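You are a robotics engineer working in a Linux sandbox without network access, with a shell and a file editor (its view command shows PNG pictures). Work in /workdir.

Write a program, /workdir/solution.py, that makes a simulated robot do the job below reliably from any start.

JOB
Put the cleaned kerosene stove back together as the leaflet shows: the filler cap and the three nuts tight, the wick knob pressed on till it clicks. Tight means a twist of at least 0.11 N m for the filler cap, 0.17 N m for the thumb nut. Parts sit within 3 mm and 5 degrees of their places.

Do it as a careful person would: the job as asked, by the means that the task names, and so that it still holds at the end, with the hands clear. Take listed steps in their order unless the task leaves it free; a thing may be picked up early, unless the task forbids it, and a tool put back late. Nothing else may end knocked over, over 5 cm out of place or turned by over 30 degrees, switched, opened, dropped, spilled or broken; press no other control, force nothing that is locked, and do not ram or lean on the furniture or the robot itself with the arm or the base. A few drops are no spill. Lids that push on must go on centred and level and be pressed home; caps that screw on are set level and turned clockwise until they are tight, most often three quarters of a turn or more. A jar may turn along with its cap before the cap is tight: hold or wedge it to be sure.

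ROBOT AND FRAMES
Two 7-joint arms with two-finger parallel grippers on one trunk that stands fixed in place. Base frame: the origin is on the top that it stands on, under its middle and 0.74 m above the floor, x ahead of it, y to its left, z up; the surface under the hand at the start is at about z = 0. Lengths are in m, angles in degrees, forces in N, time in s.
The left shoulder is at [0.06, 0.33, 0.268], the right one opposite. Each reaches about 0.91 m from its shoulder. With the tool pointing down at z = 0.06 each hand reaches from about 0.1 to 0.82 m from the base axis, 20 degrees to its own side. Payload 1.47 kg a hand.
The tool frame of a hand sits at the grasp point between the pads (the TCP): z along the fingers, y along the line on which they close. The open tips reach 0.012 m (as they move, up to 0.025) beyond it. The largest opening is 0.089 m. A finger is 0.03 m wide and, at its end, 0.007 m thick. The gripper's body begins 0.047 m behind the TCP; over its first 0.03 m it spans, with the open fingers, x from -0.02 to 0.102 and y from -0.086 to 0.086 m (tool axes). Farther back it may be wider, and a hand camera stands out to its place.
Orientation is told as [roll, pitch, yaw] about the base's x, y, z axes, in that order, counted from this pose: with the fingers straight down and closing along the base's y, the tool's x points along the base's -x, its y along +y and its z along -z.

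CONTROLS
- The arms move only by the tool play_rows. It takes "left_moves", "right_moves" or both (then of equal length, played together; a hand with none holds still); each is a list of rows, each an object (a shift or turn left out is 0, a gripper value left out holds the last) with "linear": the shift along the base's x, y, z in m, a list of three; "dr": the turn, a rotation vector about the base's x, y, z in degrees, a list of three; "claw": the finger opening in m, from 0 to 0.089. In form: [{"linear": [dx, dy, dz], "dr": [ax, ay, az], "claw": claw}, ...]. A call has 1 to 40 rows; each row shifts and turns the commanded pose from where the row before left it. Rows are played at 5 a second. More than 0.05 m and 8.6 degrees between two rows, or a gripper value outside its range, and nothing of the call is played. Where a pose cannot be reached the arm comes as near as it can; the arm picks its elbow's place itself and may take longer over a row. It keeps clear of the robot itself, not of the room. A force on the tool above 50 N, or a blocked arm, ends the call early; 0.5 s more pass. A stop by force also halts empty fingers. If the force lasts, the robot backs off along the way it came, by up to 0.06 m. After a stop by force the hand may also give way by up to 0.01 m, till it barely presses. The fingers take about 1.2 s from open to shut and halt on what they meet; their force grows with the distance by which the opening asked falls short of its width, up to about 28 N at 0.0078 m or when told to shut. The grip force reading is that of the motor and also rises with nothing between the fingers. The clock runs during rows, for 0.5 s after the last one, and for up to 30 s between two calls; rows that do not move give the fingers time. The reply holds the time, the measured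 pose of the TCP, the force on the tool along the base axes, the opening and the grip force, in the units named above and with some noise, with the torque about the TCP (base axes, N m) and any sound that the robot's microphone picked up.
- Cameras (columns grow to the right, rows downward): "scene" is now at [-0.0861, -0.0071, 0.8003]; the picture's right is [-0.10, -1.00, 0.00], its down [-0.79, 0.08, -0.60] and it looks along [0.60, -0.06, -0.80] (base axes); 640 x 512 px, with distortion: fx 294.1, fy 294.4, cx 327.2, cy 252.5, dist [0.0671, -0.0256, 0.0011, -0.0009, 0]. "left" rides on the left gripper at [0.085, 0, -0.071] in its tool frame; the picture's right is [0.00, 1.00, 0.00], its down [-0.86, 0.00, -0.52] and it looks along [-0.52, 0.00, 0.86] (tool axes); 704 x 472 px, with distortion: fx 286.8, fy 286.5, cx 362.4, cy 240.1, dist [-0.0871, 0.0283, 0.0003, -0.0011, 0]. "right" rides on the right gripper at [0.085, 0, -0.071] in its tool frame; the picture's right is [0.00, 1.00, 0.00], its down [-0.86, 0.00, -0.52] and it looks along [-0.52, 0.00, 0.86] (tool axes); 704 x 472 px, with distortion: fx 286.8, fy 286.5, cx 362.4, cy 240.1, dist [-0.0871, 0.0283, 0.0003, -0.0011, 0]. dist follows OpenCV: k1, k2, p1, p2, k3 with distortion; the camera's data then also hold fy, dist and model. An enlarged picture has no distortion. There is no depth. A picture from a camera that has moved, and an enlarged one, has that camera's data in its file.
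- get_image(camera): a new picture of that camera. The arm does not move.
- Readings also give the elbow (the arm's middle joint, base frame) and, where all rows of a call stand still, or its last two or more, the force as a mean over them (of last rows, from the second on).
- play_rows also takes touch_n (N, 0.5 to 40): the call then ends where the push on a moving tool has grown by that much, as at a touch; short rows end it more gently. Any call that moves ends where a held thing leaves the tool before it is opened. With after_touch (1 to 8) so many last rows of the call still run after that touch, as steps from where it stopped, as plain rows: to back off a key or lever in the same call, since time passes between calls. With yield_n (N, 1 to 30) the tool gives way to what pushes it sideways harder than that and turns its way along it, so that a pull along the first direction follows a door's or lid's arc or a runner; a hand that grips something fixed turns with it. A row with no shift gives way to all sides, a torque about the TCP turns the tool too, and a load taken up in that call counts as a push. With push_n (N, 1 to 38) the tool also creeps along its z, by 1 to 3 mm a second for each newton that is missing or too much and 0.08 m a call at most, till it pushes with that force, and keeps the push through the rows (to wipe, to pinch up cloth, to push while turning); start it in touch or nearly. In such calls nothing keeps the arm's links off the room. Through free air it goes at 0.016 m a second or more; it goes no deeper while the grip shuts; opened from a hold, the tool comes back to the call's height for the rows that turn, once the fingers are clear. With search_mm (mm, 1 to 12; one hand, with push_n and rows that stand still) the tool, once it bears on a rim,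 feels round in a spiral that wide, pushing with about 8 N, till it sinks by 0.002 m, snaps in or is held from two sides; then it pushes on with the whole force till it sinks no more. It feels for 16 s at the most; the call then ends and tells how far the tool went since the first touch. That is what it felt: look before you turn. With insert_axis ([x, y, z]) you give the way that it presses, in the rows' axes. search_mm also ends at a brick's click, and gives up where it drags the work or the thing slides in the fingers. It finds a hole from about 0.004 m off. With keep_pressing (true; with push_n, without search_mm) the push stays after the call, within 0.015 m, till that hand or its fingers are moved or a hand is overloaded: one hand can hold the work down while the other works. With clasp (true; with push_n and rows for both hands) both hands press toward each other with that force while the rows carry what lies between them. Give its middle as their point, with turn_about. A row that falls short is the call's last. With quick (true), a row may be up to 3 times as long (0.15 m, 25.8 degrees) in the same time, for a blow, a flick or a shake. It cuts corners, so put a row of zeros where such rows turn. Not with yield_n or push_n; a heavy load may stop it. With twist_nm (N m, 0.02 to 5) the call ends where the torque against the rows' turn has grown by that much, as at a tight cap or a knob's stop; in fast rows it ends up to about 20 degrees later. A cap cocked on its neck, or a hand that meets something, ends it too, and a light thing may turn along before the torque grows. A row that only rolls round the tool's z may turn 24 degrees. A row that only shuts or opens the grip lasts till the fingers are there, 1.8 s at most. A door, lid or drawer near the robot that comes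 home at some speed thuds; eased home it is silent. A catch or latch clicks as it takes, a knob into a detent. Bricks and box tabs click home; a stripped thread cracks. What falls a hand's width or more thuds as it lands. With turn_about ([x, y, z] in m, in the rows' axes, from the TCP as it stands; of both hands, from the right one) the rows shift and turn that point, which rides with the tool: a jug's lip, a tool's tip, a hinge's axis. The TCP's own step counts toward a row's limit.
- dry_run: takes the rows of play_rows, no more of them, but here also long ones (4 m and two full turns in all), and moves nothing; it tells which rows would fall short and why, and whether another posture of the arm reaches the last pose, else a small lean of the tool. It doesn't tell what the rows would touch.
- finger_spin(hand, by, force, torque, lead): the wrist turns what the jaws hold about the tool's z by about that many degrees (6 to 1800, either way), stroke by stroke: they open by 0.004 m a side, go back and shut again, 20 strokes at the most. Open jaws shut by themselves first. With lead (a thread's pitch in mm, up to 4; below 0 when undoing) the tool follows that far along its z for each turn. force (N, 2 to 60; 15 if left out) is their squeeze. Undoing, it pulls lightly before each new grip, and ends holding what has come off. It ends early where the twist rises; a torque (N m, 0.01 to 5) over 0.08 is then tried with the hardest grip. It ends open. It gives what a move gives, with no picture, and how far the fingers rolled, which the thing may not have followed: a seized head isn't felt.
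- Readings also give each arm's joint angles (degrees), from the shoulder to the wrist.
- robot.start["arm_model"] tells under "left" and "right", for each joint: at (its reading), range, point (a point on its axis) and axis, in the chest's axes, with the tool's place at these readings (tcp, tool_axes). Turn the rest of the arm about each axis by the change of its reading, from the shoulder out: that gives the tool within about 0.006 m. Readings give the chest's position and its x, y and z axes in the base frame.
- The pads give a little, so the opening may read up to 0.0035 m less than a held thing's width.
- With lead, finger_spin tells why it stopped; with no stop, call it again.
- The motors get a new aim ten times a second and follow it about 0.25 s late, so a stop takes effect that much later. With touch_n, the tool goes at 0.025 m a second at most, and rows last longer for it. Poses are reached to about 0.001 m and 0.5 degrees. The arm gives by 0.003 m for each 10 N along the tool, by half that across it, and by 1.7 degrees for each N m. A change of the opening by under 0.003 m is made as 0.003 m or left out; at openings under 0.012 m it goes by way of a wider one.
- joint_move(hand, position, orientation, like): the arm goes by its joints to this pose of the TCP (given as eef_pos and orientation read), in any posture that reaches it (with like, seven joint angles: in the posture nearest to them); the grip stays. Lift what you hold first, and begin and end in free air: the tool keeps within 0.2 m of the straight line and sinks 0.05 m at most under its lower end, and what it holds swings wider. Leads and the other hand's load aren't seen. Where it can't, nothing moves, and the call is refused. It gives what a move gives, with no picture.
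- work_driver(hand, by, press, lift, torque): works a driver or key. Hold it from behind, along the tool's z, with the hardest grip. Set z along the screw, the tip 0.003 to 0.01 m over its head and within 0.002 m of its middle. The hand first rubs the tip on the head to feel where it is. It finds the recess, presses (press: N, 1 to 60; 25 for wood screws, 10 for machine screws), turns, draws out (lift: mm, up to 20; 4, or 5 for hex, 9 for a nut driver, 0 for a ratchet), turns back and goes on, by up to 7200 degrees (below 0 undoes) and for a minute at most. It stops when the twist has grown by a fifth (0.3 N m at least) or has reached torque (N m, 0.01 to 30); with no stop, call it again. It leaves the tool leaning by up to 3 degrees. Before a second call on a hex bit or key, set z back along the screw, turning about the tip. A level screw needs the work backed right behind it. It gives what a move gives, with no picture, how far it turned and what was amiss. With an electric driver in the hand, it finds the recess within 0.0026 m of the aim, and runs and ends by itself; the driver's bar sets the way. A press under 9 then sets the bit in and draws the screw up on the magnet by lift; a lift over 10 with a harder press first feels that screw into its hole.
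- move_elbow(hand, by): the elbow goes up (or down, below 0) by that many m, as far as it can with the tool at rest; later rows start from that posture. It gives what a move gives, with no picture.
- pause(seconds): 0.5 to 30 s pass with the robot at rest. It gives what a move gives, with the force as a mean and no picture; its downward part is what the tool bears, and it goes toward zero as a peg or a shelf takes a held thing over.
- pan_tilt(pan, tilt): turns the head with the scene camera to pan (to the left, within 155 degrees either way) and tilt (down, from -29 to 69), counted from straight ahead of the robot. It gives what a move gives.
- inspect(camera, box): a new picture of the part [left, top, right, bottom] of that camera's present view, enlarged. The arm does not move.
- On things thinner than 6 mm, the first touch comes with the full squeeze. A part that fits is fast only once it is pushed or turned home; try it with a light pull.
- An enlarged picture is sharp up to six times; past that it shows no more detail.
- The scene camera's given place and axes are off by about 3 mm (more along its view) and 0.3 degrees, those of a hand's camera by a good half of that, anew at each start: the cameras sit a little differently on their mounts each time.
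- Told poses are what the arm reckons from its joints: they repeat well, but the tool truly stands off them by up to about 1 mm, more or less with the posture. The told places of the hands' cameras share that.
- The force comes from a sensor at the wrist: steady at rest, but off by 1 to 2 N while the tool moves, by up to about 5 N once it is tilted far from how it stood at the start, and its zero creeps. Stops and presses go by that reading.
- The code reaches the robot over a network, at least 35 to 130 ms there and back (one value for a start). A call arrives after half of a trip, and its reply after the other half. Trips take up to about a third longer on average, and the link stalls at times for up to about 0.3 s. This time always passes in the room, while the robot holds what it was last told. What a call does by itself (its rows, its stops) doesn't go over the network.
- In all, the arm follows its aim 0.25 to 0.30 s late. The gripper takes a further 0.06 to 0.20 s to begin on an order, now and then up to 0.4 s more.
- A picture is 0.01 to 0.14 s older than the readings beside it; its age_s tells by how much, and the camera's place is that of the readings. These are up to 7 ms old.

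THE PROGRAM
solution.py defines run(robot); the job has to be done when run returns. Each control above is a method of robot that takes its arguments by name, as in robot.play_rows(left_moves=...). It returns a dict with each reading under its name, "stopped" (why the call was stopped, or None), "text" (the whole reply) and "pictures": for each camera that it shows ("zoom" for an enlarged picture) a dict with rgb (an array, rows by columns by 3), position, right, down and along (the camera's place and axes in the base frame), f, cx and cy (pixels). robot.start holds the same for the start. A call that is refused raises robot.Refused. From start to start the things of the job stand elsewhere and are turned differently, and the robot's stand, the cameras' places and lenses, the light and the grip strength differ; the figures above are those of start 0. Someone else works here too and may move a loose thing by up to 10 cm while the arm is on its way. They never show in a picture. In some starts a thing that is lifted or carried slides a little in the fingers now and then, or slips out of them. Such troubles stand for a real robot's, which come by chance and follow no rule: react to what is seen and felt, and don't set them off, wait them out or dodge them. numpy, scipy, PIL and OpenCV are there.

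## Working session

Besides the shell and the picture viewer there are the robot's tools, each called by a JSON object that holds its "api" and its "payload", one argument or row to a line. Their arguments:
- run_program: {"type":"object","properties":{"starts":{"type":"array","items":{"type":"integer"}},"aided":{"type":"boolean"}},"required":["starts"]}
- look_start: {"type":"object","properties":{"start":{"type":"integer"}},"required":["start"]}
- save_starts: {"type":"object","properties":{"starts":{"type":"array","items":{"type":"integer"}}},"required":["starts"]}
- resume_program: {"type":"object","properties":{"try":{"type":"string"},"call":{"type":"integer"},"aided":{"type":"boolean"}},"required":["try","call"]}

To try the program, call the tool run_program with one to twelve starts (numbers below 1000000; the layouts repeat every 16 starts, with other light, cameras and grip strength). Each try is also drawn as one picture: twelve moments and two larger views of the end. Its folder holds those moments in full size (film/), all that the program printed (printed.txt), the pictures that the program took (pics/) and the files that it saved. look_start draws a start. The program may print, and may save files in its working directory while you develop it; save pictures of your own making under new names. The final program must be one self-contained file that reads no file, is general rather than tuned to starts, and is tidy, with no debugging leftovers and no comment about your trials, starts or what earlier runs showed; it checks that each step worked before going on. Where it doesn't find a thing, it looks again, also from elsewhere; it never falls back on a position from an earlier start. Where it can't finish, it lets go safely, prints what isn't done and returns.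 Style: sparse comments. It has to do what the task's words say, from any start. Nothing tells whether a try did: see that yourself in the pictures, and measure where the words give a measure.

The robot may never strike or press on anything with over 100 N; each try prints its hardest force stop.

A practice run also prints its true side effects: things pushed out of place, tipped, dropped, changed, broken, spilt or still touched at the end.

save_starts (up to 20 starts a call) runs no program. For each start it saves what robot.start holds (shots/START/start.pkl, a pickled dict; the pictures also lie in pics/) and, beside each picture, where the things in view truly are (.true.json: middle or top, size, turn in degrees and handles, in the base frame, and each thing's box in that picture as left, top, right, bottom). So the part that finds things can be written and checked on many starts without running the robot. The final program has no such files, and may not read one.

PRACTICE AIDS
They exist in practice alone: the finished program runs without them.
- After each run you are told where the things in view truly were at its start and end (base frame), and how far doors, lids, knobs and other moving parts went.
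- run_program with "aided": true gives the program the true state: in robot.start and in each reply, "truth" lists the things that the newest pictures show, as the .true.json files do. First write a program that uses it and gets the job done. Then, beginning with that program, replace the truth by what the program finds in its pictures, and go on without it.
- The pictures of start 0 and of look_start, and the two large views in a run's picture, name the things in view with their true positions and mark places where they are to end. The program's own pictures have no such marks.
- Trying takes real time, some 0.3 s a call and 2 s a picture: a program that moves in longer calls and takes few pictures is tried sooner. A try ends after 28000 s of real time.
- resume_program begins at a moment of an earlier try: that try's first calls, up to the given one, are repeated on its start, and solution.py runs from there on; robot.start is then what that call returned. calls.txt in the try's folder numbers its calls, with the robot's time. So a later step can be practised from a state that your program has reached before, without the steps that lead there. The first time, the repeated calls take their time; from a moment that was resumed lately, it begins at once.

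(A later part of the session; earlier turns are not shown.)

{"api": "run_program", "payload": {
  "starts": [70,71,74,69],
  "aided": true
}}

```text
start 70: the program ran to its end; ended at 419 s after 240 calls; force stops 0; side effects: none; picture: runs/022_start70/film.png
truly, at the start (base frame, m): kerosene stove tank middle [0.608, 0.014, 0.094], turned -10.0 degrees; wick ring middle [0.63, -0.459, 0.031], turned 26.0 degrees; wick guide middle [0.525, -0.193, 0.027], turned 154.0 degrees; inner flame tube middle [0.594, -0.312, 0.043], turned -79.0 degrees; outer flame tube middle [0.433, -0.268, 0.042], turned 121.0 degrees; stove chimney middle [0.48, -0.445, 0.061], turned -106.0 degrees; stove top plate middle [0.51, 0.392, 0.025], turned -16.0 degrees; spacer post middle [0.675, -0.379, 0.064], turned 91.0 degrees; spacer post middle [0.674, -0.309, 0.064], turned 91.0 degrees; spacer post middle [0.672, -0.239, 0.064], turned 91.0 degrees; filler cap middle [0.59, 0.208, 0.016], turned -5.0 degrees; wick knob middle [0.677, 0.414, 0.017], turned 81.0 degrees; thumb nut middle [0.653, 0.247, 0.015], turned 81.0 degrees; thumb nut middle [0.666, 0.318, 0.015], turned 175.0 degrees; thumb nut middle [0.67, 0.357, 0.015], turned 81.0 degrees; stove leaflet middle [0.259, 0.028, 0.133], turned 88.0 degrees
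truly, at the end (base frame, m): kerosene stove tank middle [0.608, 0.014, 0.094], turned -10.0 degrees; wick ring middle [0.63, -0.459, 0.031], turned 26.0 degrees; wick guide middle [0.525, -0.193, 0.027], turned 154.0 degrees; inner flame tube middle [0.594, -0.312, 0.043], turned -79.0 degrees; outer flame tube middle [0.433, -0.268, 0.042], turned 121.0 degrees; stove chimney middle [0.48, -0.445, 0.061], turned -106.0 degrees; stove top plate middle [0.51, 0.392, 0.025], turned -16.0 degrees; spacer post middle [0.675, -0.379, 0.064], turned 91.0 degrees; spacer post middle [0.674, -0.309, 0.064], turned 91.0 degrees; spacer post middle [0.672, -0.239, 0.064], turned 91.0 degrees; filler cap middle [0.594, -0.069, 0.07], turned 9.0 degrees; wick knob middle [0.687, 0.043, 0.073], turned 58.0 degrees; thumb nut middle [0.653, 0.247, 0.015], turned 81.0 degrees; thumb nut middle [0.666, 0.318, 0.015], turned 175.0 degrees; thumb nut middle [0.67, 0.357, 0.015], turned 81.0 degrees; first stove board middle [0.559, -0.326, 0.019], turned 91.0 degrees
.0396 0.0   
  #227 l n1  [593.9, -68.4, 92.7] [0.0, -0.1, 110.0] F [-0.5, -0.2, 0.5] T [0.0, 0.06, 0.02] w 0.0308 28.1   
  #228 l n15 {'twist_nm': 0.14} [593.5, -68.8, 91.4] [-0.2, 0.0, 10.8] F [-0.3, 0.6, 2.6] T [0.03, 0.01, 0.32] w 0.0308 28.0   
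      off [-0.5 -0.1  1.7] [-0.2 -0.   0.6]
  #229 l n2  [593.5, -68.8, 91.3] [-0.2, 0.0, 10.7] F [0.0, 0.6, 2.6] T [0.01, 0.01, 0.2] w 0.0308 28.3   
      off [-0.5 -0.1  1.6] [-0.2 -0.   0.5]
  #230 l n1  [593.6, -68.7, 90.1] [-0.2, 0.0, 10.7] F [0.1, -0.1, 0.1] T [0.02, 0.01, 0.03] w 0.0392 0.0   
  #231 l n8  [593.5, -69.0, 93.0] [0.1, 0.0, 110.9] F [0.3, -0.1, 0.1] T [0.02, 0.04, 0.02] w 0.0392 0.0   
  #232 l n3  [593.6, -69.0, 93.3] [0.0, 0.0, 110.6] F [0.3, 0.0, 0.0] T [0.0, 0.03, 0.03] w 0.0392 0.1   
  #233 l n1  [593.9, -68.9, 93.4] [0.0, 0.0, 110.7] F [1.4, 0.2, 0.1] T [-0.01, 0.03, 0.03] w 0.0308 28.1   
  #234 l n3  [594.1, -69.4, 93.4] [0.1, 0.1, 107.9] F [-1.2, 0.9, 3.5] T [0.01, 0.05, 0.43] w 0.0304 28.0   
      off [ 0.1 -0.7  2. ] [-0.1  0.1  0.7]
   nip [0.4]
  #235 l n1  [594.2, -68.2, 91.3] [0.0, 0.1, 107.4] F [0.1, -0.1, 0.2] T [0.01, 0.01, 0.03] w 0.0388 0.1   
   tightened 11 100 780 True
      TRUE kerosene stove tank [0.608, 0.014, 0.094] -10.0 0 [0.0, 0.187]
      TRUE filler cap [0.594, -0.069, 0.07] 9.0 0 [0.062, 0.078]
  #237 l n3 {'touch_n': 18} [594.2, -69.5, 103.5] [0.0, 0.1, 107.4] F [0.1, -0.2, 0.0] T [0.03, 0.0, 0.03] w 0.0388 0.1   
  #238 l n7  [586.2, -63.7, 243.4] [0.0, 0.1, 107.4] F [0.4, -0.2, 0.0] T [0.03, 0.06, 0.02] w 0.0388 0.0   
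   sits [ 0.216 -1.188  0.801] 2.9 0.6 0.79
END

start 71: the program ran to its end; ended at 33 s after 13 calls; force stops 0; side effects: none; picture: runs/022_start71/film.png
truly, at the start (base frame, m): kerosene stove tank middle [0.528, 0.046, 0.094], turned 83.0 degrees; wick ring middle [0.695, -0.376, 0.031], turned 84.0 degrees; wick guide middle [0.615, -0.177, 0.027], turned -63.0 degrees; inner flame tube middle [0.603, -0.268, 0.043], turned 94.0 degrees; outer flame tube middle [0.491, -0.231, 0.042], turned 61.0 degrees; stove chimney middle [0.466, -0.348, 0.061], turned 0.0 degrees; stove top plate middle [0.476, 0.331, 0.035], turned -95.0 degrees; spacer post middle [0.691, -0.317, 0.064], turned 94.0 degrees; spacer post middle [0.686, -0.247, 0.064], turned 94.0 degrees; spacer post middle [0.681, -0.177, 0.064], turned 94.0 degrees; filler cap middle [0.641, 0.224, 0.016], turned -143.0 degrees; wick knob middle [0.646, 0.443, 0.017], turned -177.0 degrees; thumb nut middle [0.701, 0.211, 0.01], turned 66.0 degrees; thumb nut middle [0.655, 0.342, 0.015], turned -96.0 degrees; thumb nut middle [0.672, 0.401, 0.015], turned 90.0 degrees; stove leaflet middle [0.228, 0.16, 0.133], turned 90.0 degrees
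truly, at the end (base frame, m): kerosene stove tank middle [0.528, 0.046, 0.094], turned 83.0 degrees; wick ring middle [0.695, -0.376, 0.031], turned 84.0 degrees; wick guide middle [0.615, -0.177, 0.027], turned -63.0 degrees; inner flame tube middle [0.603, -0.268, 0.043], turned 94.0 degrees; outer flame tube middle [0.491, -0.231, 0.042], turned 61.0 degrees; stove chimney middle [0.466, -0.348, 0.061], turned 0.0 degrees; stove top plate middle [0.476, 0.331, 0.035], turned -95.0 degrees; spacer post middle [0.691, -0.317, 0.064], turned 94.0 degrees; spacer post middle [0.686, -0.247, 0.064], turned 94.0 degrees; spacer post middle [0.681, -0.177, 0.064], turned 94.0 degrees; filler cap middle [0.641, 0.224, 0.016], turned -143.0 degrees; wick knob middle [0.646, 0.443, 0.017], turned -177.0 degrees; thumb nut middle [0.701, 0.211, 0.01], turned 66.0 degrees; thumb nut middle [0.655, 0.342, 0.015], turned -96.0 degrees; thumb nut middle [0.672, 0.401, 0.015], turned 90.0 degrees; first stove board middle [0.573, -0.27, 0.019], turned 94.0 degrees
0.01, -0.03, 0.05] w 0.0889 0.0   
      off [ 1.1  1.4 -0.4] [ 0.1 -0.1 -0. ]
  #2 l n2  [419.9, 481.8, 329.2] [0.2, -34.8, -76.3] F [-0.4, -0.2, -0.1] T [0.0, -0.07, 0.07] w 0.0889 0.1   
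  #3 r n16  [370.5, -288.5, 330.0] [-0.1, -0.2, 106.9] F [-0.3, -0.1, -0.1] T [0.03, -0.05, 0.0] w 0.0889 0.1   
[  1.4 -32.5   4.4 129.7   2.6  82.6  77.9] [  7.495 -32.445   0.    129.761   0.215  82.619  80.568]
  #4 r n5  [369.2, -289.0, 200.1] [-0.1, -0.2, 106.9] F [-0.3, -0.2, 0.4] T [0.03, -0.04, 0.0] w 0.0889 0.1   
[  1.2 -30.1   5.8 149.4   3.5  60.5  77.5] [  7.457 -30.004   0.    149.497   0.246  60.441  80.436]
  #5 r n25  [339.2, -191.7, 200.1] [0.2, 0.2, -72.8] F [-0.2, -0.4, 0.0] T [0.05, -0.05, 0.0] w 0.0889 0.1   
  #6 r n0 {'hand': 'right', 'by': 0.1} [339.2, -191.8, 200.1] [0.2, 0.2, -72.8] F [-0.4, 0.0, 0.2] T [0.01, -0.07, 0.0] w 0.0889 0.0   
   elbow -0.049 -0.049 [ 44.5 -31.4 -16.7 149.4  -9.7  61.1 -72.4]
[ 44.5 -31.4 -16.7 149.4  -9.7  61.1 -72.4] [ 26.268 -30.227   0.    149.69    0.191  60.308 -81.026]
  #7 r n15  [338.3, -251.1, 200.7] [4.7, 46.2, -133.4] F [-0.9, -0.4, 0.3] T [0.02, -0.07, -0.03] w 0.0889 0.0   
  #8 r n0 {'hand': 'right', 'by': 0.1} [338.3, -251.4, 200.6] [4.8, 46.3, -133.4] F [-0.5, -0.8, 0.6] T [0.05, -0.01, 0.03] w 0.0889 0.0   
   elbow -0.248 -0.247 [  39.1 -115.4  -76.7  181.3  -76.5   68.6   -4.1]
  #9 r n3  [339.1, -252.2, 200.5] [3.9, 46.9, -134.3] F [-0.6, -0.1, 0.3] T [0.0, -0.04, -0.02] w 0.0889 0.1   
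  #10 r n0 {'hand': 'right', 'by': 0.1} [339.3, -252.6, 200.5] [3.9, 46.9, -134.3] F [-0.3, -0.5, 0.3] T [0.04, -0.01, 0.03] w 0.0889 0.2   
   elbow -0.247 -0.247 [  38.2 -115.5  -77.8  181.3  -76.7   68.2   -4.3]
  #11 r n4  [339.3, -251.9, 360.5] [4.0, 46.8, -134.3] F [-0.8, -1.0, 0.4] T [0.08, -0.05, 0.03] w 0.0889 0.0   
  #12 r n0 {'hand': 'right', 'position': [0.3393, -0.2519, 0.42], 'orientation': [0, 0, np.float64(-164.35318656510188)], 'like': [15.64681343486835, -32.817182316234216, 0.0, 114.87283001504005, 0.0, 97.94435230117817, -2.0294842252514622e-14]} [339.5, -251.7, 419.6] [0.0, 0.0, -164.4] F [-0.3, -0.3, 0.3] T [0.04, -0.04, 0.0] w 0.0889 0.1   
the hand fell short of its goal [ 15.2 -32.7   0.3 114.9   0.1  97.9  -0.1] [ 15.674 -32.8     0.    114.931   0.     97.869   0.074] 30.8
  #13 r n9  [496.3, -80.4, 260.3] [0.0, -39.9, 164.9] F [-0.7, 0.1, 1.5] T [-0.05, -0.22, -0.01] w 0.0889 0.2   
[ 15.9  34.7   4.1  66.6  20.8 111.6  37. ] [ 18.784  34.707   0.     66.162  22.726 112.229  36.261]

start 74: the program crashed; ended at 641 s after 300 calls; force stops 0; side effects: none; picture: runs/022_start74/film.png
truly, at the start (base frame, m): kerosene stove tank middle [0.532, 0.015, 0.094], turned -83.0 degrees; wick ring middle [0.653, -0.412, 0.031], turned -95.0 degrees; wick guide middle [0.555, -0.171, 0.027], turned -49.0 degrees; inner flame tube middle [0.537, -0.325, 0.043], turned 136.0 degrees; outer flame tube middle [0.442, -0.31, 0.042], turned -56.0 degrees; stove chimney middle [0.469, -0.44, 0.061], turned 75.0 degrees; stove top plate middle [0.482, 0.367, 0.031], turned 161.0 degrees; spacer post middle [0.658, -0.356, 0.064], turned 92.0 degrees; spacer post middle [0.656, -0.286, 0.064], turned 92.0 degrees; spacer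 post middle [0.653, -0.216, 0.064], turned 92.0 degrees; filler cap middle [0.504, 0.191, 0.016], turned -86.0 degrees; wick knob middle [0.651, 0.402, 0.017], turned 89.0 degrees; thumb nut middle [0.595, 0.171, 0.015], turned 35.0 degrees; thumb nut middle [0.677, 0.242, 0.011], turned -154.0 degrees; thumb nut middle [0.679, 0.325, 0.011], turned 173.0 degrees; first stove board middle [0.541, -0.305, 0.019], turned 92.0 degrees
truly, at the end (base frame, m): kerosene stove tank middle [0.532, 0.015, 0.094], turned -83.0 degrees; wick ring middle [0.653, -0.412, 0.031], turned -95.0 degrees; wick guide middle [0.555, -0.171, 0.027], turned -49.0 degrees; inner flame tube middle [0.537, -0.325, 0.043], turned 136.0 degrees; outer flame tube middle [0.442, -0.31, 0.042], turned -56.0 degrees; stove chimney middle [0.469, -0.44, 0.061], turned 75.0 degrees; stove top plate middle [0.482, 0.367, 0.031], turned 161.0 degrees; spacer post middle [0.658, -0.356, 0.064], turned 92.0 degrees; spacer post middle [0.656, -0.286, 0.064], turned 92.0 degrees; spacer post middle [0.653, -0.216, 0.064], turned 92.0 degrees; filler cap middle [0.359, 0.199, 0.008], turned -70.0 degrees; wick knob middle [0.583, -0.051, 0.073], turned 26.0 degrees; thumb nut middle [0.595, 0.171, 0.015], turned 35.0 degrees; thumb nut middle [0.677, 0.242, 0.011], turned -154.0 degrees; thumb nut middle [0.68, 0.325, 0.011], turned 173.0 degrees; stove leaflet middle [0.234, -0.038, 0.133], turned 88.0 degrees
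y': 0.1} [339.0, 152.9, 400.1] [0.1, 0.0, 66.2] F [-0.6, -0.5, 0.2] T [0.09, -0.08, -0.01] w 0.0887 0.1   
   elbow 0.053 0.053 [ 56.9 -28.2 -17.1 113.7  -8.   93.5 -72.5]
  #284 l n6  [450.4, 68.9, 399.0] [0.2, 0.0, 90.2] F [-0.7, -0.4, 0.1] T [0.07, -0.1, -0.01] w 0.0887 0.1   
  #286 l n25  [449.7, 328.9, 399.7] [0.0, -0.1, -89.9] F [-0.5, -0.3, 0.2] T [0.05, -0.06, -0.01] w 0.0887 0.1   
  #287 l n0 {'hand': 'left', 'by': 0.1} [449.7, 328.8, 399.7] [0.0, -0.1, -89.9] F [-0.5, -0.2, 0.1] T [0.04, -0.06, -0.01] w 0.0887 0.0   
   elbow 0.034 0.034 [ 26.1 -16.8 -21.  104.6  -5.8  91.2  95.9]
   cand filler cap 289 [0.359 0.201 0.008] -> [0.359 0.199 0.007] 177 0.69 0.57 0.86 -0.002
  #290 l n5  [378.7, 245.6, 399.6] [-0.4, 0.0, -113.9] F [-0.5, -0.1, 0.2] T [0.02, -0.07, -0.01] w 0.0887 0.0   
  #291 l n0 {'hand': 'left', 'by': 0.1} [378.8, 245.7, 399.6] [-0.4, 0.0, -113.9] F [-0.2, -0.1, 0.3] T [0.02, -0.01, -0.01] w 0.0887 0.0   
   elbow 0.043 0.043 [ 35.1 -27.5 -14.2 113.6  -6.6  93.5  88.2]
  #292 l n9  [379.2, 246.0, 105.0] [0.2, 0.0, -113.4] F [-0.8, -0.3, 0.0] T [0.05, -0.12, 0.0] w 0.0887 0.0   
  #294 l n14  [404.5, 179.2, 104.4] [-0.1, 0.0, 156.6] F [-0.5, 0.0, 0.2] T [0.01, -0.05, -0.01] w 0.0887 0.1   
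  #296 l n5  [404.5, 178.9, 224.1] [-0.1, 0.0, 156.6] F [-0.6, -0.1, 0.1] T [0.02, -0.1, -0.01] w 0.0887 0.1   
  #297 l n0 {'hand': 'left', 'by': 0.1} [404.5, 179.0, 224.0] [-0.1, 0.0, 156.6] F [-0.8, 0.0, 0.1] T [0.01, -0.13, -0.01] w 0.0887 0.1   
   elbow 0.044 0.044 [ 50.8 -19.5 -24.8 135.4  -9.2  62.7   8.1]
  #298 l n14  [338.6, 154.0, 224.4] [0.1, 0.0, 66.2] F [-0.6, -0.2, 0.0] T [0.03, -0.08, -0.02] w 0.0887 0.1   
  #299 l n0 {'hand': 'left', 'by': 0.1} [338.6, 154.3, 224.2] [0.1, 0.0, 66.3] F [-0.3, -0.4, 0.1] T [0.07, -0.04, -0.01] w 0.0887 0.0   
   elbow 0.089 0.074 [ 62.2 -30.7 -26.4 143.  -14.4  65.8 -68.6]
   study [0.359 0.199 0.007] 177 -> [0.359 0.199 0.009] 178.0 0.52
cap: no hand can take it where it lies
Traceback (most recent call last):
  File "solution.py", line 1690, in run
    job.attempt('cap', job.install, job.parts[1])
    ~~~~~~~~~~~^^^^^^^^^^^^^^^^^^^^^^^^^^^^^^^^^^
  File "solution.py", line 1532, in attempt
    raise GiveUp(f"{name}: failed seven times")
<run_path>.GiveUp: cap: failed seven times

start 69: the program ran to its end; ended at 369 s after 206 calls; force stops 0; side effects: none; picture: runs/022_start69/film.png
truly, at the start (base frame, m): kerosene stove tank middle [0.531, -0.084, 0.094], turned 6.0 degrees; wick ring middle [0.477, -0.485, 0.031], turned 1.0 degrees; wick guide middle [0.636, -0.5, 0.024], turned -23.0 degrees; inner flame tube middle [0.539, -0.261, 0.043], turned -23.0 degrees; outer flame tube middle [0.355, -0.299, 0.042], turned 153.0 degrees; stove chimney middle [0.349, -0.452, 0.059], turned 61.0 degrees; stove top plate middle [0.417, 0.323, 0.03], turned 88.0 degrees; spacer post middle [0.608, -0.415, 0.064], turned 90.0 degrees; spacer post middle [0.607, -0.345, 0.064], turned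 90.0 degrees; spacer post middle [0.607, -0.275, 0.064], turned 90.0 degrees; filler cap middle [0.509, 0.125, 0.016], turned -106.0 degrees; wick knob middle [0.64, 0.354, 0.017], turned 57.0 degrees; thumb nut middle [0.406, 0.179, 0.015], turned 123.0 degrees; thumb nut middle [0.6, 0.236, 0.015], turned 66.0 degrees; thumb nut middle [0.562, 0.105, 0.009], turned -112.0 degrees; second stove board middle [0.499, 0.248, 0.009], turned 90.0 degrees
truly, at the end (base frame, m): kerosene stove tank middle [0.531, -0.084, 0.094], turned 6.0 degrees; wick ring middle [0.477, -0.485, 0.031], turned 1.0 degrees; wick guide middle [0.636, -0.5, 0.024], turned -23.0 degrees; inner flame tube middle [0.539, -0.261, 0.043], turned -23.0 degrees; outer flame tube middle [0.355, -0.299, 0.042], turned 153.0 degrees; stove chimney middle [0.349, -0.452, 0.059], turned 61.0 degrees; stove top plate middle [0.417, 0.323, 0.03], turned 88.0 degrees; spacer post middle [0.608, -0.415, 0.064], turned 90.0 degrees; spacer post middle [0.607, -0.345, 0.064], turned 90.0 degrees; spacer post middle [0.607, -0.275, 0.064], turned 90.0 degrees; filler cap middle [0.54, -0.168, 0.07], turned -146.0 degrees; wick knob middle [0.599, -0.035, 0.073], turned 1.0 degrees; thumb nut middle [0.406, 0.179, 0.015], turned 123.0 degrees; thumb nut middle [0.6, 0.236, 0.015], turned 66.0 degrees; thumb nut middle [0.562, 0.105, 0.009], turned -112.0 degrees; first stove board middle [0.492, -0.36, 0.019], turned 90.0 degrees
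173.7] F [0.2, 2.0, 0.1] T [0.07, 0.06, 0.0] w 0.0308 27.8   
  #195 r n18 {'twist_nm': 0.14} [540.4, -168.9, 91.8] [-0.1, -0.1, 111.2] F [0.1, 1.0, 0.2] T [-0.04, 0.0, -0.18] w 0.0308 27.5 stopped in row 13 (right hand): the torque grew by the amount asked; the co stopped in row 13 (right hand): the torque grew by the amount asked; the commanded pose is now the measured one [23.7, 17.4, -5.5, 118.8, 2.6, 43.8, 85.5]
  #196 r n1  [540.4, -168.9, 91.7] [-0.1, -0.1, 111.7] F [-0.2, 0.1, -0.1] T [-0.02, -0.02, 0.01] w 0.0396 0.1   
  #197 r n6  [540.4, -167.9, 92.4] [0.0, 0.1, -173.4] F [-0.1, -0.2, 0.3] T [0.03, 0.0, 0.01] w 0.0396 0.1   
  #198 r n3  [540.3, -167.9, 92.2] [0.0, 0.0, -173.4] F [-0.2, -0.2, 0.3] T [0.04, -0.02, 0.0] w 0.0396 0.0   
  #199 r n1  [540.3, -167.5, 92.3] [0.0, 0.1, -173.3] F [-0.2, 0.8, 0.5] T [0.04, -0.02, -0.01] w 0.0304 28.0   
  #200 r n3  [540.5, -167.5, 92.2] [0.2, 0.1, -176.1] F [-0.2, 0.0, 2.7] T [-0.05, 0.04, 0.28] w 0.0308 27.9   
      off [0.1 0.2 0.8] [-0.2 -0.1  0.7]
   nip [0.28]
  #201 r n1  [540.6, -167.3, 91.2] [0.2, 0.1, -176.6] F [0.1, -0.3, 0.2] T [0.04, 0.02, 0.01] w 0.0396 0.2   
   tightened 8 120 733 True
      TRUE kerosene stove tank [0.531, -0.084, 0.094] 6.0 0 [0.0, 0.187]
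      TRUE filler cap [0.54, -0.168, 0.07] -146.0 0 [0.062, 0.078]
  #203 r n3 {'touch_n': 18} [540.0, -167.4, 103.2] [0.2, 0.1, -176.6] F [0.1, -0.3, 0.2] T [0.05, 0.03, 0.0] w 0.0396 0.1   
  #204 r n6  [540.4, -167.1, 243.6] [0.2, 0.1, -176.5] F [0.2, -0.2, -0.2] T [0.04, 0.03, 0.0] w 0.0396 0.0   
   sits [ 0.254 -0.022  1.228] 3.5 0.79 0.66
END
```

```bash
cd /workdir; ls; ls dev; wc -l dev/[a-y]_*.py; cat runs/022_start74/printed.txt | cut -c1-220 | head -120
```

```text
__pycache__
dev
pics
runs
shots
solution.py
start0
a_geom.py
b_shapes.py
base.py
build.sh
c_vision.py
collect.py
d_arm.py
det.py
e_plan.py
ed.py
f_scene.py
g_find.py
h_job.py
lib.py
m1.py
m2.py
mont.py
o0
o1
offline.py
old
pp.sh
replay.py
sm.sh
steps.py
t1.py
t10.py
t11.py
t12.py
t13.py
t14.py
t15.py
t16.py
t2.py
t3.py
t4.py
t5.py
t5_0.pkl
t5_1.pkl
t6.py
t7.py
t8.py
t9.py
tank.pkl
tri.py
truth.py
y_run.py
zaid.py
zcollect.py
zdev.py
zexp.py
zrun.py
zsteps.py
  171 dev/a_geom.py
   62 dev/b_shapes.py
  254 dev/c_vision.py
  273 dev/d_arm.py
  103 dev/e_plan.py
  191 dev/f_scene.py
  172 dev/g_find.py
  324 dev/h_job.py
   16 dev/y_run.py
 1566 total
  #1 l n3  [363.2, 146.8, 330.2] [0.0, 0.0, 0.0] F [-0.1, -0.1, -0.2] T [0.01, -0.02, -0.01] w 0.0887 0.0   
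  #2 l n0 {'hand': 'left', 'by': 0.1} [363.2, 146.7, 329.9] [0.0, 0.0, 0.0] F [0.0, -0.2, 0.1] T [0.04, -0.01, 0.0] w 0.0887 0.0   
   elbow 0.064 0.023 [  42.8  -24.6   -9.2  123.7   -3.9   80.7 -145. ]
  #3 r n3  [435.2, -227.1, 330.4] [0.3, 0.1, 0.0] F [-0.3, 0.1, -0.3] T [-0.01, -0.05, 0.0] w 0.0887 0.0   
  #4 r n0 {'hand': 'right', 'by': 0.1} [434.8, -227.0, 330.2] [0.2, 0.0, -0.1] F [-0.3, -0.1, -0.3] T [0.01, -0.05, 0.0] w 0.0887 0.0   
   elbow -0.181 -0.052 [  48.2  -20.2  -27.4  117.9   -9.1   80.3 -156.1]
  #5 l n36  [529.6, 201.2, 401.4] [0.0, -0.2, -90.2] F [0.0, 0.0, 0.2] T [0.0, -0.01, 0.0] w 0.0887 0.2   
      off [-0.4  1.2  1.4] [-0.2  0.  -0.2]
  #6 r n36  [530.0, -199.8, 401.4] [0.1, 0.2, 90.1] F [-0.2, -0.3, -0.3] T [0.04, -0.02, 0.01] w 0.0887 0.2   
   find_tank [0.531 0.015 0.   ] 96.38200767464622 0.6321755926159646
  #9 r n9  [420.4, -480.4, 401.8] [-0.1, -35.3, 77.3] F [0.3, 0.2, 0.2] T [-0.03, 0.06, -0.02] w 0.0887 0.1   
  #10 r n0 {'hand': 'right', 'by': 0.1} [420.5, -480.1, 401.9] [-0.1, -35.3, 77.4] F [0.2, 0.3, 0.3] T [-0.05, 0.05, -0.03] w 0.0887 0.0   
   elbow -0.042 -0.042 [ 13.  -11.  -49.1 100.7  24.5  99.8  69.5]
  #11 r n4  [420.4, -480.2, 329.3] [0.1, -34.8, 77.3] F [0.3, -0.1, 0.0] T [0.02, 0.05, -0.01] w 0.0887 0.0   
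  #12 r n0 {'hand': 'right', 'by': 0.1} [420.5, -480.2, 329.5] [0.0, -34.8, 77.3] F [0.2, -0.1, 0.1] T [0.01, 0.04, -0.02] w 0.0887 0.0   
   elbow -0.048 -0.048 [ 14.1 -12.6 -50.  112.7  22.5  89.2  65.5]
  #13 l n7  [531.7, 15.0, 401.0] [-0.3, 0.2, -123.5] F [0.1, -0.2, 0.2] T [0.05, 0.0, 0.0] w 0.0887 0.1   
  #14 l n6  [531.6, 15.1, 250.6] [0.2, 0.0, -123.9] F [-0.2, 0.0, 0.0] T [0.02, -0.04, 0.01] w 0.0887 0.0   
  #16 l n8  [532.0, 15.5, 250.4] [0.1, 0.1, 146.2] F [-0.1, 0.2, 0.0] T [-0.03, -0.02, 0.0] w 0.0887 0.1   
  #18 l n8  [531.2, 14.4, 250.3] [-0.1, 0.1, 56.3] F [0.0, 0.1, 0.0] T [-0.01, -0.01, 0.0] w 0.0887 0.0   
  #19 l n0 {'hand': 'left', 'by': 0.1} [531.2, 14.4, 250.2] [-0.1, 0.1, 56.4] F [0.0, 0.0, 0.0] T [0.0, 0.0, 0.0] w 0.0887 0.0   
   elbow 0.042 0.042 [  6.1  21.1  33.7  89.8 -12.   72.7 -82. ]
calib left [ 0.418  0.053 -0.647  3.191  1.793  1.272] 0.7234729921591747 [0.532 0.015 0.   ] 97.30410141428975
  #21 l n6  [531.2, 14.5, 399.3] [-0.1, 0.1, 56.4] F [0.2, -0.2, 0.2] T [0.04, 0.03, -0.01] w 0.0887 0.0   
  #22 l n0 {'hand': 'left', 'by': 0.1} [531.2, 14.5, 399.4] [-0.1, 0.1, 56.4] F [0.1, -0.2, 0.1] T [0.05, 0.02, -0.01] w 0.0887 0.0   
   elbow 0.033 0.033 [ 13.   26.2  33.6  57.1 -14.3 100.2 -82.4]
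  #23 l n7  [530.5, 185.1, 399.9] [0.0, 0.1, 90.0] F [0.2, 0.1, -0.1] T [-0.01, 0.03, 0.01] w 0.0887 0.0   
  #25 l n25  [530.5, 444.7, 400.4] [0.3, -0.3, -89.9] F [-0.2, -0.2, -0.1] T [0.04, -0.03, 0.0] w 0.0887 0.0   
  #27 r n14  [531.4, 15.6, 330.2] [-0.1, -0.1, 126.2] F [-0.1, 0.5, 0.2] T [-0.08, -0.03, 0.0] w 0.0887 0.0   
  #28 r n4  [532.7, 15.1, 250.0] [-0.1, -0.1, 126.1] F [-0.1, 0.0, -0.1] T [0.01, -0.02, 0.0] w 0.0887 0.1   
  #30 r n8  [532.9, 15.5, 249.4] [0.2, 0.0, -143.9] F [-0.2, 0.3, 0.0] T [-0.04, -0.02, 0.0] w 0.0887 0.0   
  #32 r n8  [531.8, 15.7, 250.5] [-0.1, -0.1, -53.8] F [-0.2, 0.2, 0.0] T [-0.03, -0.03, 0.01] w 0.0887 0.0   
calib right [-1.117 -1.605  1.111 -2.032  1.925  2.271] 0.7554430906467067 [0.533 0.017 0.   ] 97.18478982129854
  #34 r n7  [519.6, 6.7, 400.2] [-0.1, 0.0, -53.7] F [0.1, 0.2, 0.0] T [-0.02, 0.01, 0.0] w 0.0887 0.0   
  #35 r n7  [530.2, -185.0, 400.1] [0.2, 0.2, -90.2] F [-0.3, 0.1, 0.0] T [-0.01, -0.05, 0.0] w 0.0887 0.0   
  #37 r n25  [530.2, -444.7, 400.2] [0.1, -0.3, 90.3] F [0.0, 0.1, -0.1] T [-0.01, 0.0, 0.01] w 0.0887 0.0   
   cand top plate 39 [0.481 0.368 0.025] -> [0.482 0.367 0.03 ] 4 0.77 0.78 0.77 0.006
   cand chimney 40 [ 0.471 -0.438  0.058] -> [ 0.471 -0.438  0.06 ] 0 0.81 0.71 0.84 0.007
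   cand spacer post 41 [ 0.658 -0.284  0.065] -> [ 0.658 -0.284  0.064] 0 0.83 0.84 0.81 0.008
   cand spacer post 42 [ 0.66  -0.355  0.065] -> [ 0.66  -0.354  0.064] 0 0.84 0.85 0.84 0.008
   cand spacer post 43 [ 0.656 -0.213  0.066] -> [ 0.655 -0.214  0.065] 0 0.78 0.66 0.85 0.009
   cand outer flame tube 44 [ 0.443 -0.308  0.036] -> [ 0.444 -0.307  0.042] 0 0.77 0.65 0.67 0.008
   cand inner flame tube 45 [ 0.539 -0.323  0.041] -> [ 0.539 -0.322  0.041] 0 0.83 0.32 0.83 0.008
   cand wick guide 46 [ 0.558 -0.168  0.029] -> [ 0.557 -0.168  0.028] 0 0.89 0.76 0.58 0.009
   cand wick ring 47 [ 0.654 -0.411  0.03 ] -> [ 0.656 -0.41   0.028] 0 0.66 0.6 0.75 0.005
   cand filler cap 48 [0.503 0.189 0.013] -> [0.503 0.19  0.014] 3 0.67 0.46 0.68 0.005
   cand wick knob 49 [0.651 0.402 0.015] -> [0.651 0.402 0.015] 0 0.76 0.61 0.82 0.006
   cand thumb nut 50 [0.595 0.172 0.015] -> [0.595 0.17  0.013] 0 0.81 0.78 0.89 0.006
   cand thumb nut 51 [0.68  0.326 0.007] -> [0.68  0.325 0.008] 44 0.76 0.72 0.78 -0.002
   cand thumb nut 52 [0.677 0.242 0.007] -> [ 0.679  0.243 -0.001] 158 0.51 0.3 0.5 -0.012
   cand thumb nut 53 [0.59  0.195 0.029] -> [0.592 0.184 0.03 ] 0 0.43 0.47 0.55 0.023
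   cand thumb nut 54 [ 0.543 -0.168  0.011] -> [ 0.552 -0.171  0.024] 89 0.44 0.23 0.02 0.012
   cand thumb nut 55 [0.3   0.215 0.012] -> [0.301 0.215 0.011] 17 0.07 0.03 0.0 0.003
   cand thumb nut 56 [0.3   0.255 0.012] -> [0.302 0.249 0.012] 116 0.1 0.04 0.0 -0.002
   cand thumb nut 57 [0.587 0.171 0.016] -> [0.595 0.17  0.013] 0 0.8 0.74 0.88 0.006
   cand thumb nut 58 [ 0.534 -0.172  0.017] -> [ 0.539 -0.172  0.009] 168 0.44 0.24 0.07 -0.001
   cand thumb nut 59 [0.598 0.154 0.007] -> [0.596 0.162 0.002] 0 0.59 0.5 0.71 -0.005
  #60 r n7  [420.3, -479.5, 399.9] [-0.4, -34.7, 77.3] F [-0.1, 0.1, 0.2] T [-0.01, 0.0, -0.04] w 0.0887 0.0   
  #61 r n4  [419.8, -479.7, 329.7] [0.1, -35.0, 77.0] F [-0.3, -0.1, 0.4] T [-0.02, -0.02, -0.05] w 0.0887 0.0   
  #62 l n12  [627.1, 398.8, 399.8] [-0.1, -0.1, -169.7] F [-0.2, -0.2, 0.1] T [0.05, -0.04, 0.0] w 0.036 0.1   
  #63 l n11  [650.7, 401.7, 79.1] [-0.1, 0.1, -169.7] F [-0.4, -0.1, 0.0] T [0.03, -0.05, -0.01] w 0.036 0.1   
  #65 l n4  [650.3, 401.6, 60.0] [-0.1, 0.1, -169.8] F [-0.2, -0.2, 0.2] T [0.04, -0.04, 0.01] w 0.036 0.0   
  #66 l n6 {'touch_n': 4} [650.4, 401.4, 36.2] [-0.1, 0.1, -169.8] F [-0.1, -0.2, 0.0] T [0.04, -0.02, 0.0] w 0.036 0.1   
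  #67 l n1  [650.4, 401.4, 36.2] [-0.1, 0.1, -169.8] F [0.0, -0.1, 0.4] T [0.02, 0.0, 0.0] w 0.0257 27.9   
  #68 l n3 {'touch_n': 18} [650.1, 401.6, 48.5] [-0.1, 0.1, -169.8] F [-0.3, 0.2, 0.0] T [-0.02, -0.03, 0.0] w 0.0257 27.5   
  #69 l n3  [650.6, 401.9, 81.4] [-0.1, 0.1, -169.8] F [0.0, -0.4, 0.1] T [0.07, -0.01, 0.01] w 0.0257 27.8   
  #70 l n6  [650.3, 401.5, 237.9] [-0.1, 0.1, -169.8] F [0.1, -0.1, 0.0] T [0.02, 0.02, 0.0] w 0.0257 27.6   
  #71 l n13  [583.0, -49.2, 237.6] [0.0, 0.1, 127.1] F [-0.2, -0.1, 0.1] T [0.03, -0.02, 0.01] w 0.0257 26.7   
  #72 l n0 {'hand': 'left', 'by': 0.1} [583.2, -49.2, 237.8] [0.0, 0.1, 127.2] F [-0.2, 0.0, -0.2] T [0.01, -0.03, 0.0] w 0.0257 27.9   
   elbow 0.045 0.033 [ 22.   39.   23.4  62.8 -14.6  80.7  -9.8]
  #76 l n1  [583.3, -50.3, 237.8] [0.4, 0.5, 127.2] F [0.2, 0.3, -0.1] T [-0.04, 0.03, 0.0] w 0.0257 28.1   
  #77 l n24 {'touch_n': 5.0} [583.5, -50.0, 120.1] [0.3, 0.5, 127.2] F [-0.1, -0.1, 0.3] T [0.02, 0.0, 0.0] w 0.0257 27.6   
  #78 l n2  [583.6, -50.1, 120.4] [0.4, 0.5, 127.2] F [0.0, -0.3, 0.2] T [0.06, 0.01, 0.0] w 0.0257 27.8   
  #82 l n1  [582.4, -49.9, 119.3] [0.7, 0.9, 127.2] F [-0.3, -0.1, 0.3] T [0.02, -0.03, 0.01] w 0.0257 27.7   
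  #83 l n2  [582.5, -49.8, 119.2] [0.7, 0.9, 127.2] F [0.0, -0.2, 0.1] T [0.03, 0.0, 0.01] w 0.0257 28.0   
  #84 l n4  [582.9, -49.7, 107.0] [0.7, 0.9, 127.2] F [-0.2, -0.5, 0.4] T [0.07, -0.03, 0.01] w 0.0257 27.9   
  #85 l n6 {'touch_n': 4} [582.9, -50.0, 98.9] [0.7, 0.9, 127.2] F [0.3, -0.6, 0.7] T [0.03, -0.02, 0.02] w 0.0257 28.0   
  #86 l n2  [582.9, -50.0, 98.9] [0.7, 0.9, 127.2] F [0.0, -0.1, 0.0] T [-0.01, -0.05, 0.02] w 0.0257 28.1   
   entered 5.048017163546664 [0.058 0.065 6.95 ]
   load [ 0.   0.1 -0.1] height 6.9519828364533325
  #87 l n5 {'touch_n': 3} [583.4, -50.1, 94.2] [0.7, 0.8, 127.2] F [-0.1, 0.0, 0.8] T [0.03, -0.01, 0.01] w 0.0257 28.0 stopped in row 5 (left hand): the force on the tool changed by as much as w stopped in row 5 (left h
  #88 l n2  [583.4, -50.2, 94.3] [0.7, 0.9, 127.2] F [-0.4, -0.1, 0.7] T [0.04, -0.08, 0.0] w 0.0257 27.4   
   load [-0.4  0.1  0.6] height 2.3519828364533257
  #89 l n3 {'touch_n': 3} [583.6, -50.4, 94.3] [0.7, 0.8, 127.2] F [0.1, -0.1, 0.8] T [0.01, -0.01, 0.0] w 0.0257 28.3 stopped in row 3 (left hand): the force on the tool changed by as much as w stopped in row 3 (left ha
   short 2.3519828364533257
  #90 l n2  [583.5, -50.3, 94.3] [0.7, 0.8, 127.2] F [0.1, 0.1, 0.5] T [-0.01, 0.02, 0.0] w 0.0257 28.2   
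  #91 l n1  [583.4, -50.3, 94.2] [0.7, 0.8, 127.2] F [-0.2, -0.2, 0.2] T [0.02, -0.02, 0.0] w 0.0347 0.1   
  #92 l n5 {'touch_n': 18} [583.0, -50.0, 119.3] [0.7, 0.9, 127.2] F [-0.3, -0.2, -0.2] T [0.03, -0.04, 0.0] w 0.0347 0.0   
  #93 l n5  [582.7, -49.5, 233.8] [0.9, 0.9, 127.2] F [-0.3, -0.1, 0.3] T [0.04, -0.03, 0.01] w 0.0347 0.1   
  #94 l n0 {'hand': 'left', 'by': 0.1} [582.7, -49.5, 233.6] [0.9, 0.8, 127.2] F [0.0, -0.4, -0.1] T [0.07, 0.0, 0.0] w 0.0347 0.0   
   elbow 0.033 0.033 [ 21.6  38.4  23.   64.7 -13.2  78.9 -10.4]
  #95 l n3  [582.8, -49.6, 234.7] [0.9, 0.8, 127.2] F [-0.2, -0.2, 0.0] T [0.05, -0.02, 0.01] w 0.0347 0.0   
  #96 l n0 {'hand': 'left', 'by': 0.1} [582.8, -49.6, 234.7] [0.9, 0.8, 127.2] F [-0.2, -0.2, 0.0] T [0.04, -0.02, 0.0] w 0.0347 0.0   
   elbow 0.033 0.033 [ 21.6  38.4  23.   64.5 -13.2  79.1 -10.4]
  #97 l n10  [590.0, -50.2, 235.6] [0.1, 10.3, -172.7] F [-0.2, -0.2, -0.1] T [0.04, -0.03, 0.0] w 0.0 22.6   
  #98 l n14  [590.3, -50.5, 124.5] [0.0, 9.8, -172.7] F [-0.2, -0.2, 0.1] T [0.04, -0.02, 0.0] w 0.0 22.7   
  #99 l n11 {'touch_n': 3} [590.1, -50.7, 109.9] [0.0, 9.8, -172.7] F [-0.3, -0.2, 1.0] T [0.06, -0.02, 0.0] w 0.0 22.2 stopped in row 10 (left hand): the force on the tool changed by as much as  stopped in row 10 (left 
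  #100 l n2  [590.1, -50.8, 109.9] [0.0, 9.8, -172.7] F [-0.2, -0.1, 0.7] T [0.05, -0.02, 0.0] w 0.0 22.1   
  #101 l n3  [590.3, -51.2, 109.8] [0.1, 9.8, -172.7] F [-0.4, -0.1, 3.9] T [0.04, 0.05, 0.01] w 0.0 22.2   
      off [ 0.2 -0.8  1.9] [-0.1  0.   0. ]
  #102 l n3  [590.9, -51.4, 110.3] [0.2, 9.8, -172.7] F [-1.2, 0.0, 6.0] T [0.02, 0.05, 0.01] w 0.0 21.6   
      off [ 0.9 -1.   4.4] [-0.2  0.   0. ]
  #103 l n3  [590.9, -51.4, 110.2] [0.3, 9.9, -172.7] F [-1.4, 0.6, 8.3] T [0.04, 0.1, 0.01] w 0.0 21.9   
      off [ 1.2 -1.   6.3] [-0.3 -0.1 -0. ]
  #104 l n3  [590.9, -51.5, 110.1] [0.2, 9.9, -172.7] F [-2.8, 1.7, 11.4] T [0.1, 0.18, 0.0] w 0.0 22.4   
      off [ 1.5 -1.4  8.2] [-0.2 -0.1  0. ]
  #105 l n3  [590.8, -51.4, 110.1] [0.5, 10.0, -172.7] F [-1.4, 0.7, 12.8] T [0.07, 0.19, 0.01] w 0.0 22.2   
      off [ 2.2 -1.9 10.2] [-0.5 -0.2 -0. ]
  #106 l n3  [590.7, -51.4, 110.1] [0.5, 10.2, -172.6] F [-1.0, 0.6, 14.8] T [0.09, 0.18, 0.0] w 0.0 22.1   
      off [ 2.5 -2.1 12.2] [-0.4 -0.4  0.1]
  #107 l n3  [590.7, -51.4, 110.0] [0.6, 10.1, -172.6] F [-2.4, 1.6, 17.2] T [0.12, 0.21, 0.0] w 0.0 21.9   
      off [ 2.7 -2.4 14.1] [-0.6 -0.3  0. ]
  #108 l n3  [590.3, -51.4, 109.7] [0.7, 10.3, -172.6] F [-1.6, 0.8, 18.6] T [0.08, 0.2, 0.0] w 0.0 22.0   
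      off [ 3.  -2.9 15.8] [-0.6 -0.5  0. ]
  #109 l n3  [589.7, -51.4, 108.7] [0.7, 10.1, -172.7] F [-3.8, 1.9, 20.5] T [0.1, 0.27, -0.01] w 0.0 21.8   
      off [ 2.8 -3.2 16.8] [-0.7 -0.3 -0.1]
  #110 l n3  [590.0, -50.9, 108.8] [0.9, 10.3, -172.6] F [-2.1, 1.5, 22.2] T [0.09, 0.26, -0.03] w 0.0 22.2  heard: snap 
      off [ 4.2 -3.3 18.9] [-0.8 -0.5 -0. ]
  #111 l n11  [590.4, -50.1, 109.7] [0.0, 9.8, -172.7] F [-0.2, -0.1, 0.1] T [0.03, -0.03, 0.01] w 0.0 22.6   
  #112 l n2 {'touch_n': 18} [590.0, -50.6, 114.8] [0.0, 9.8, -172.7] F [-0.3, -0.1, -0.1] T [0.03, -0.04, -0.02] w 0.0 22.7   
```

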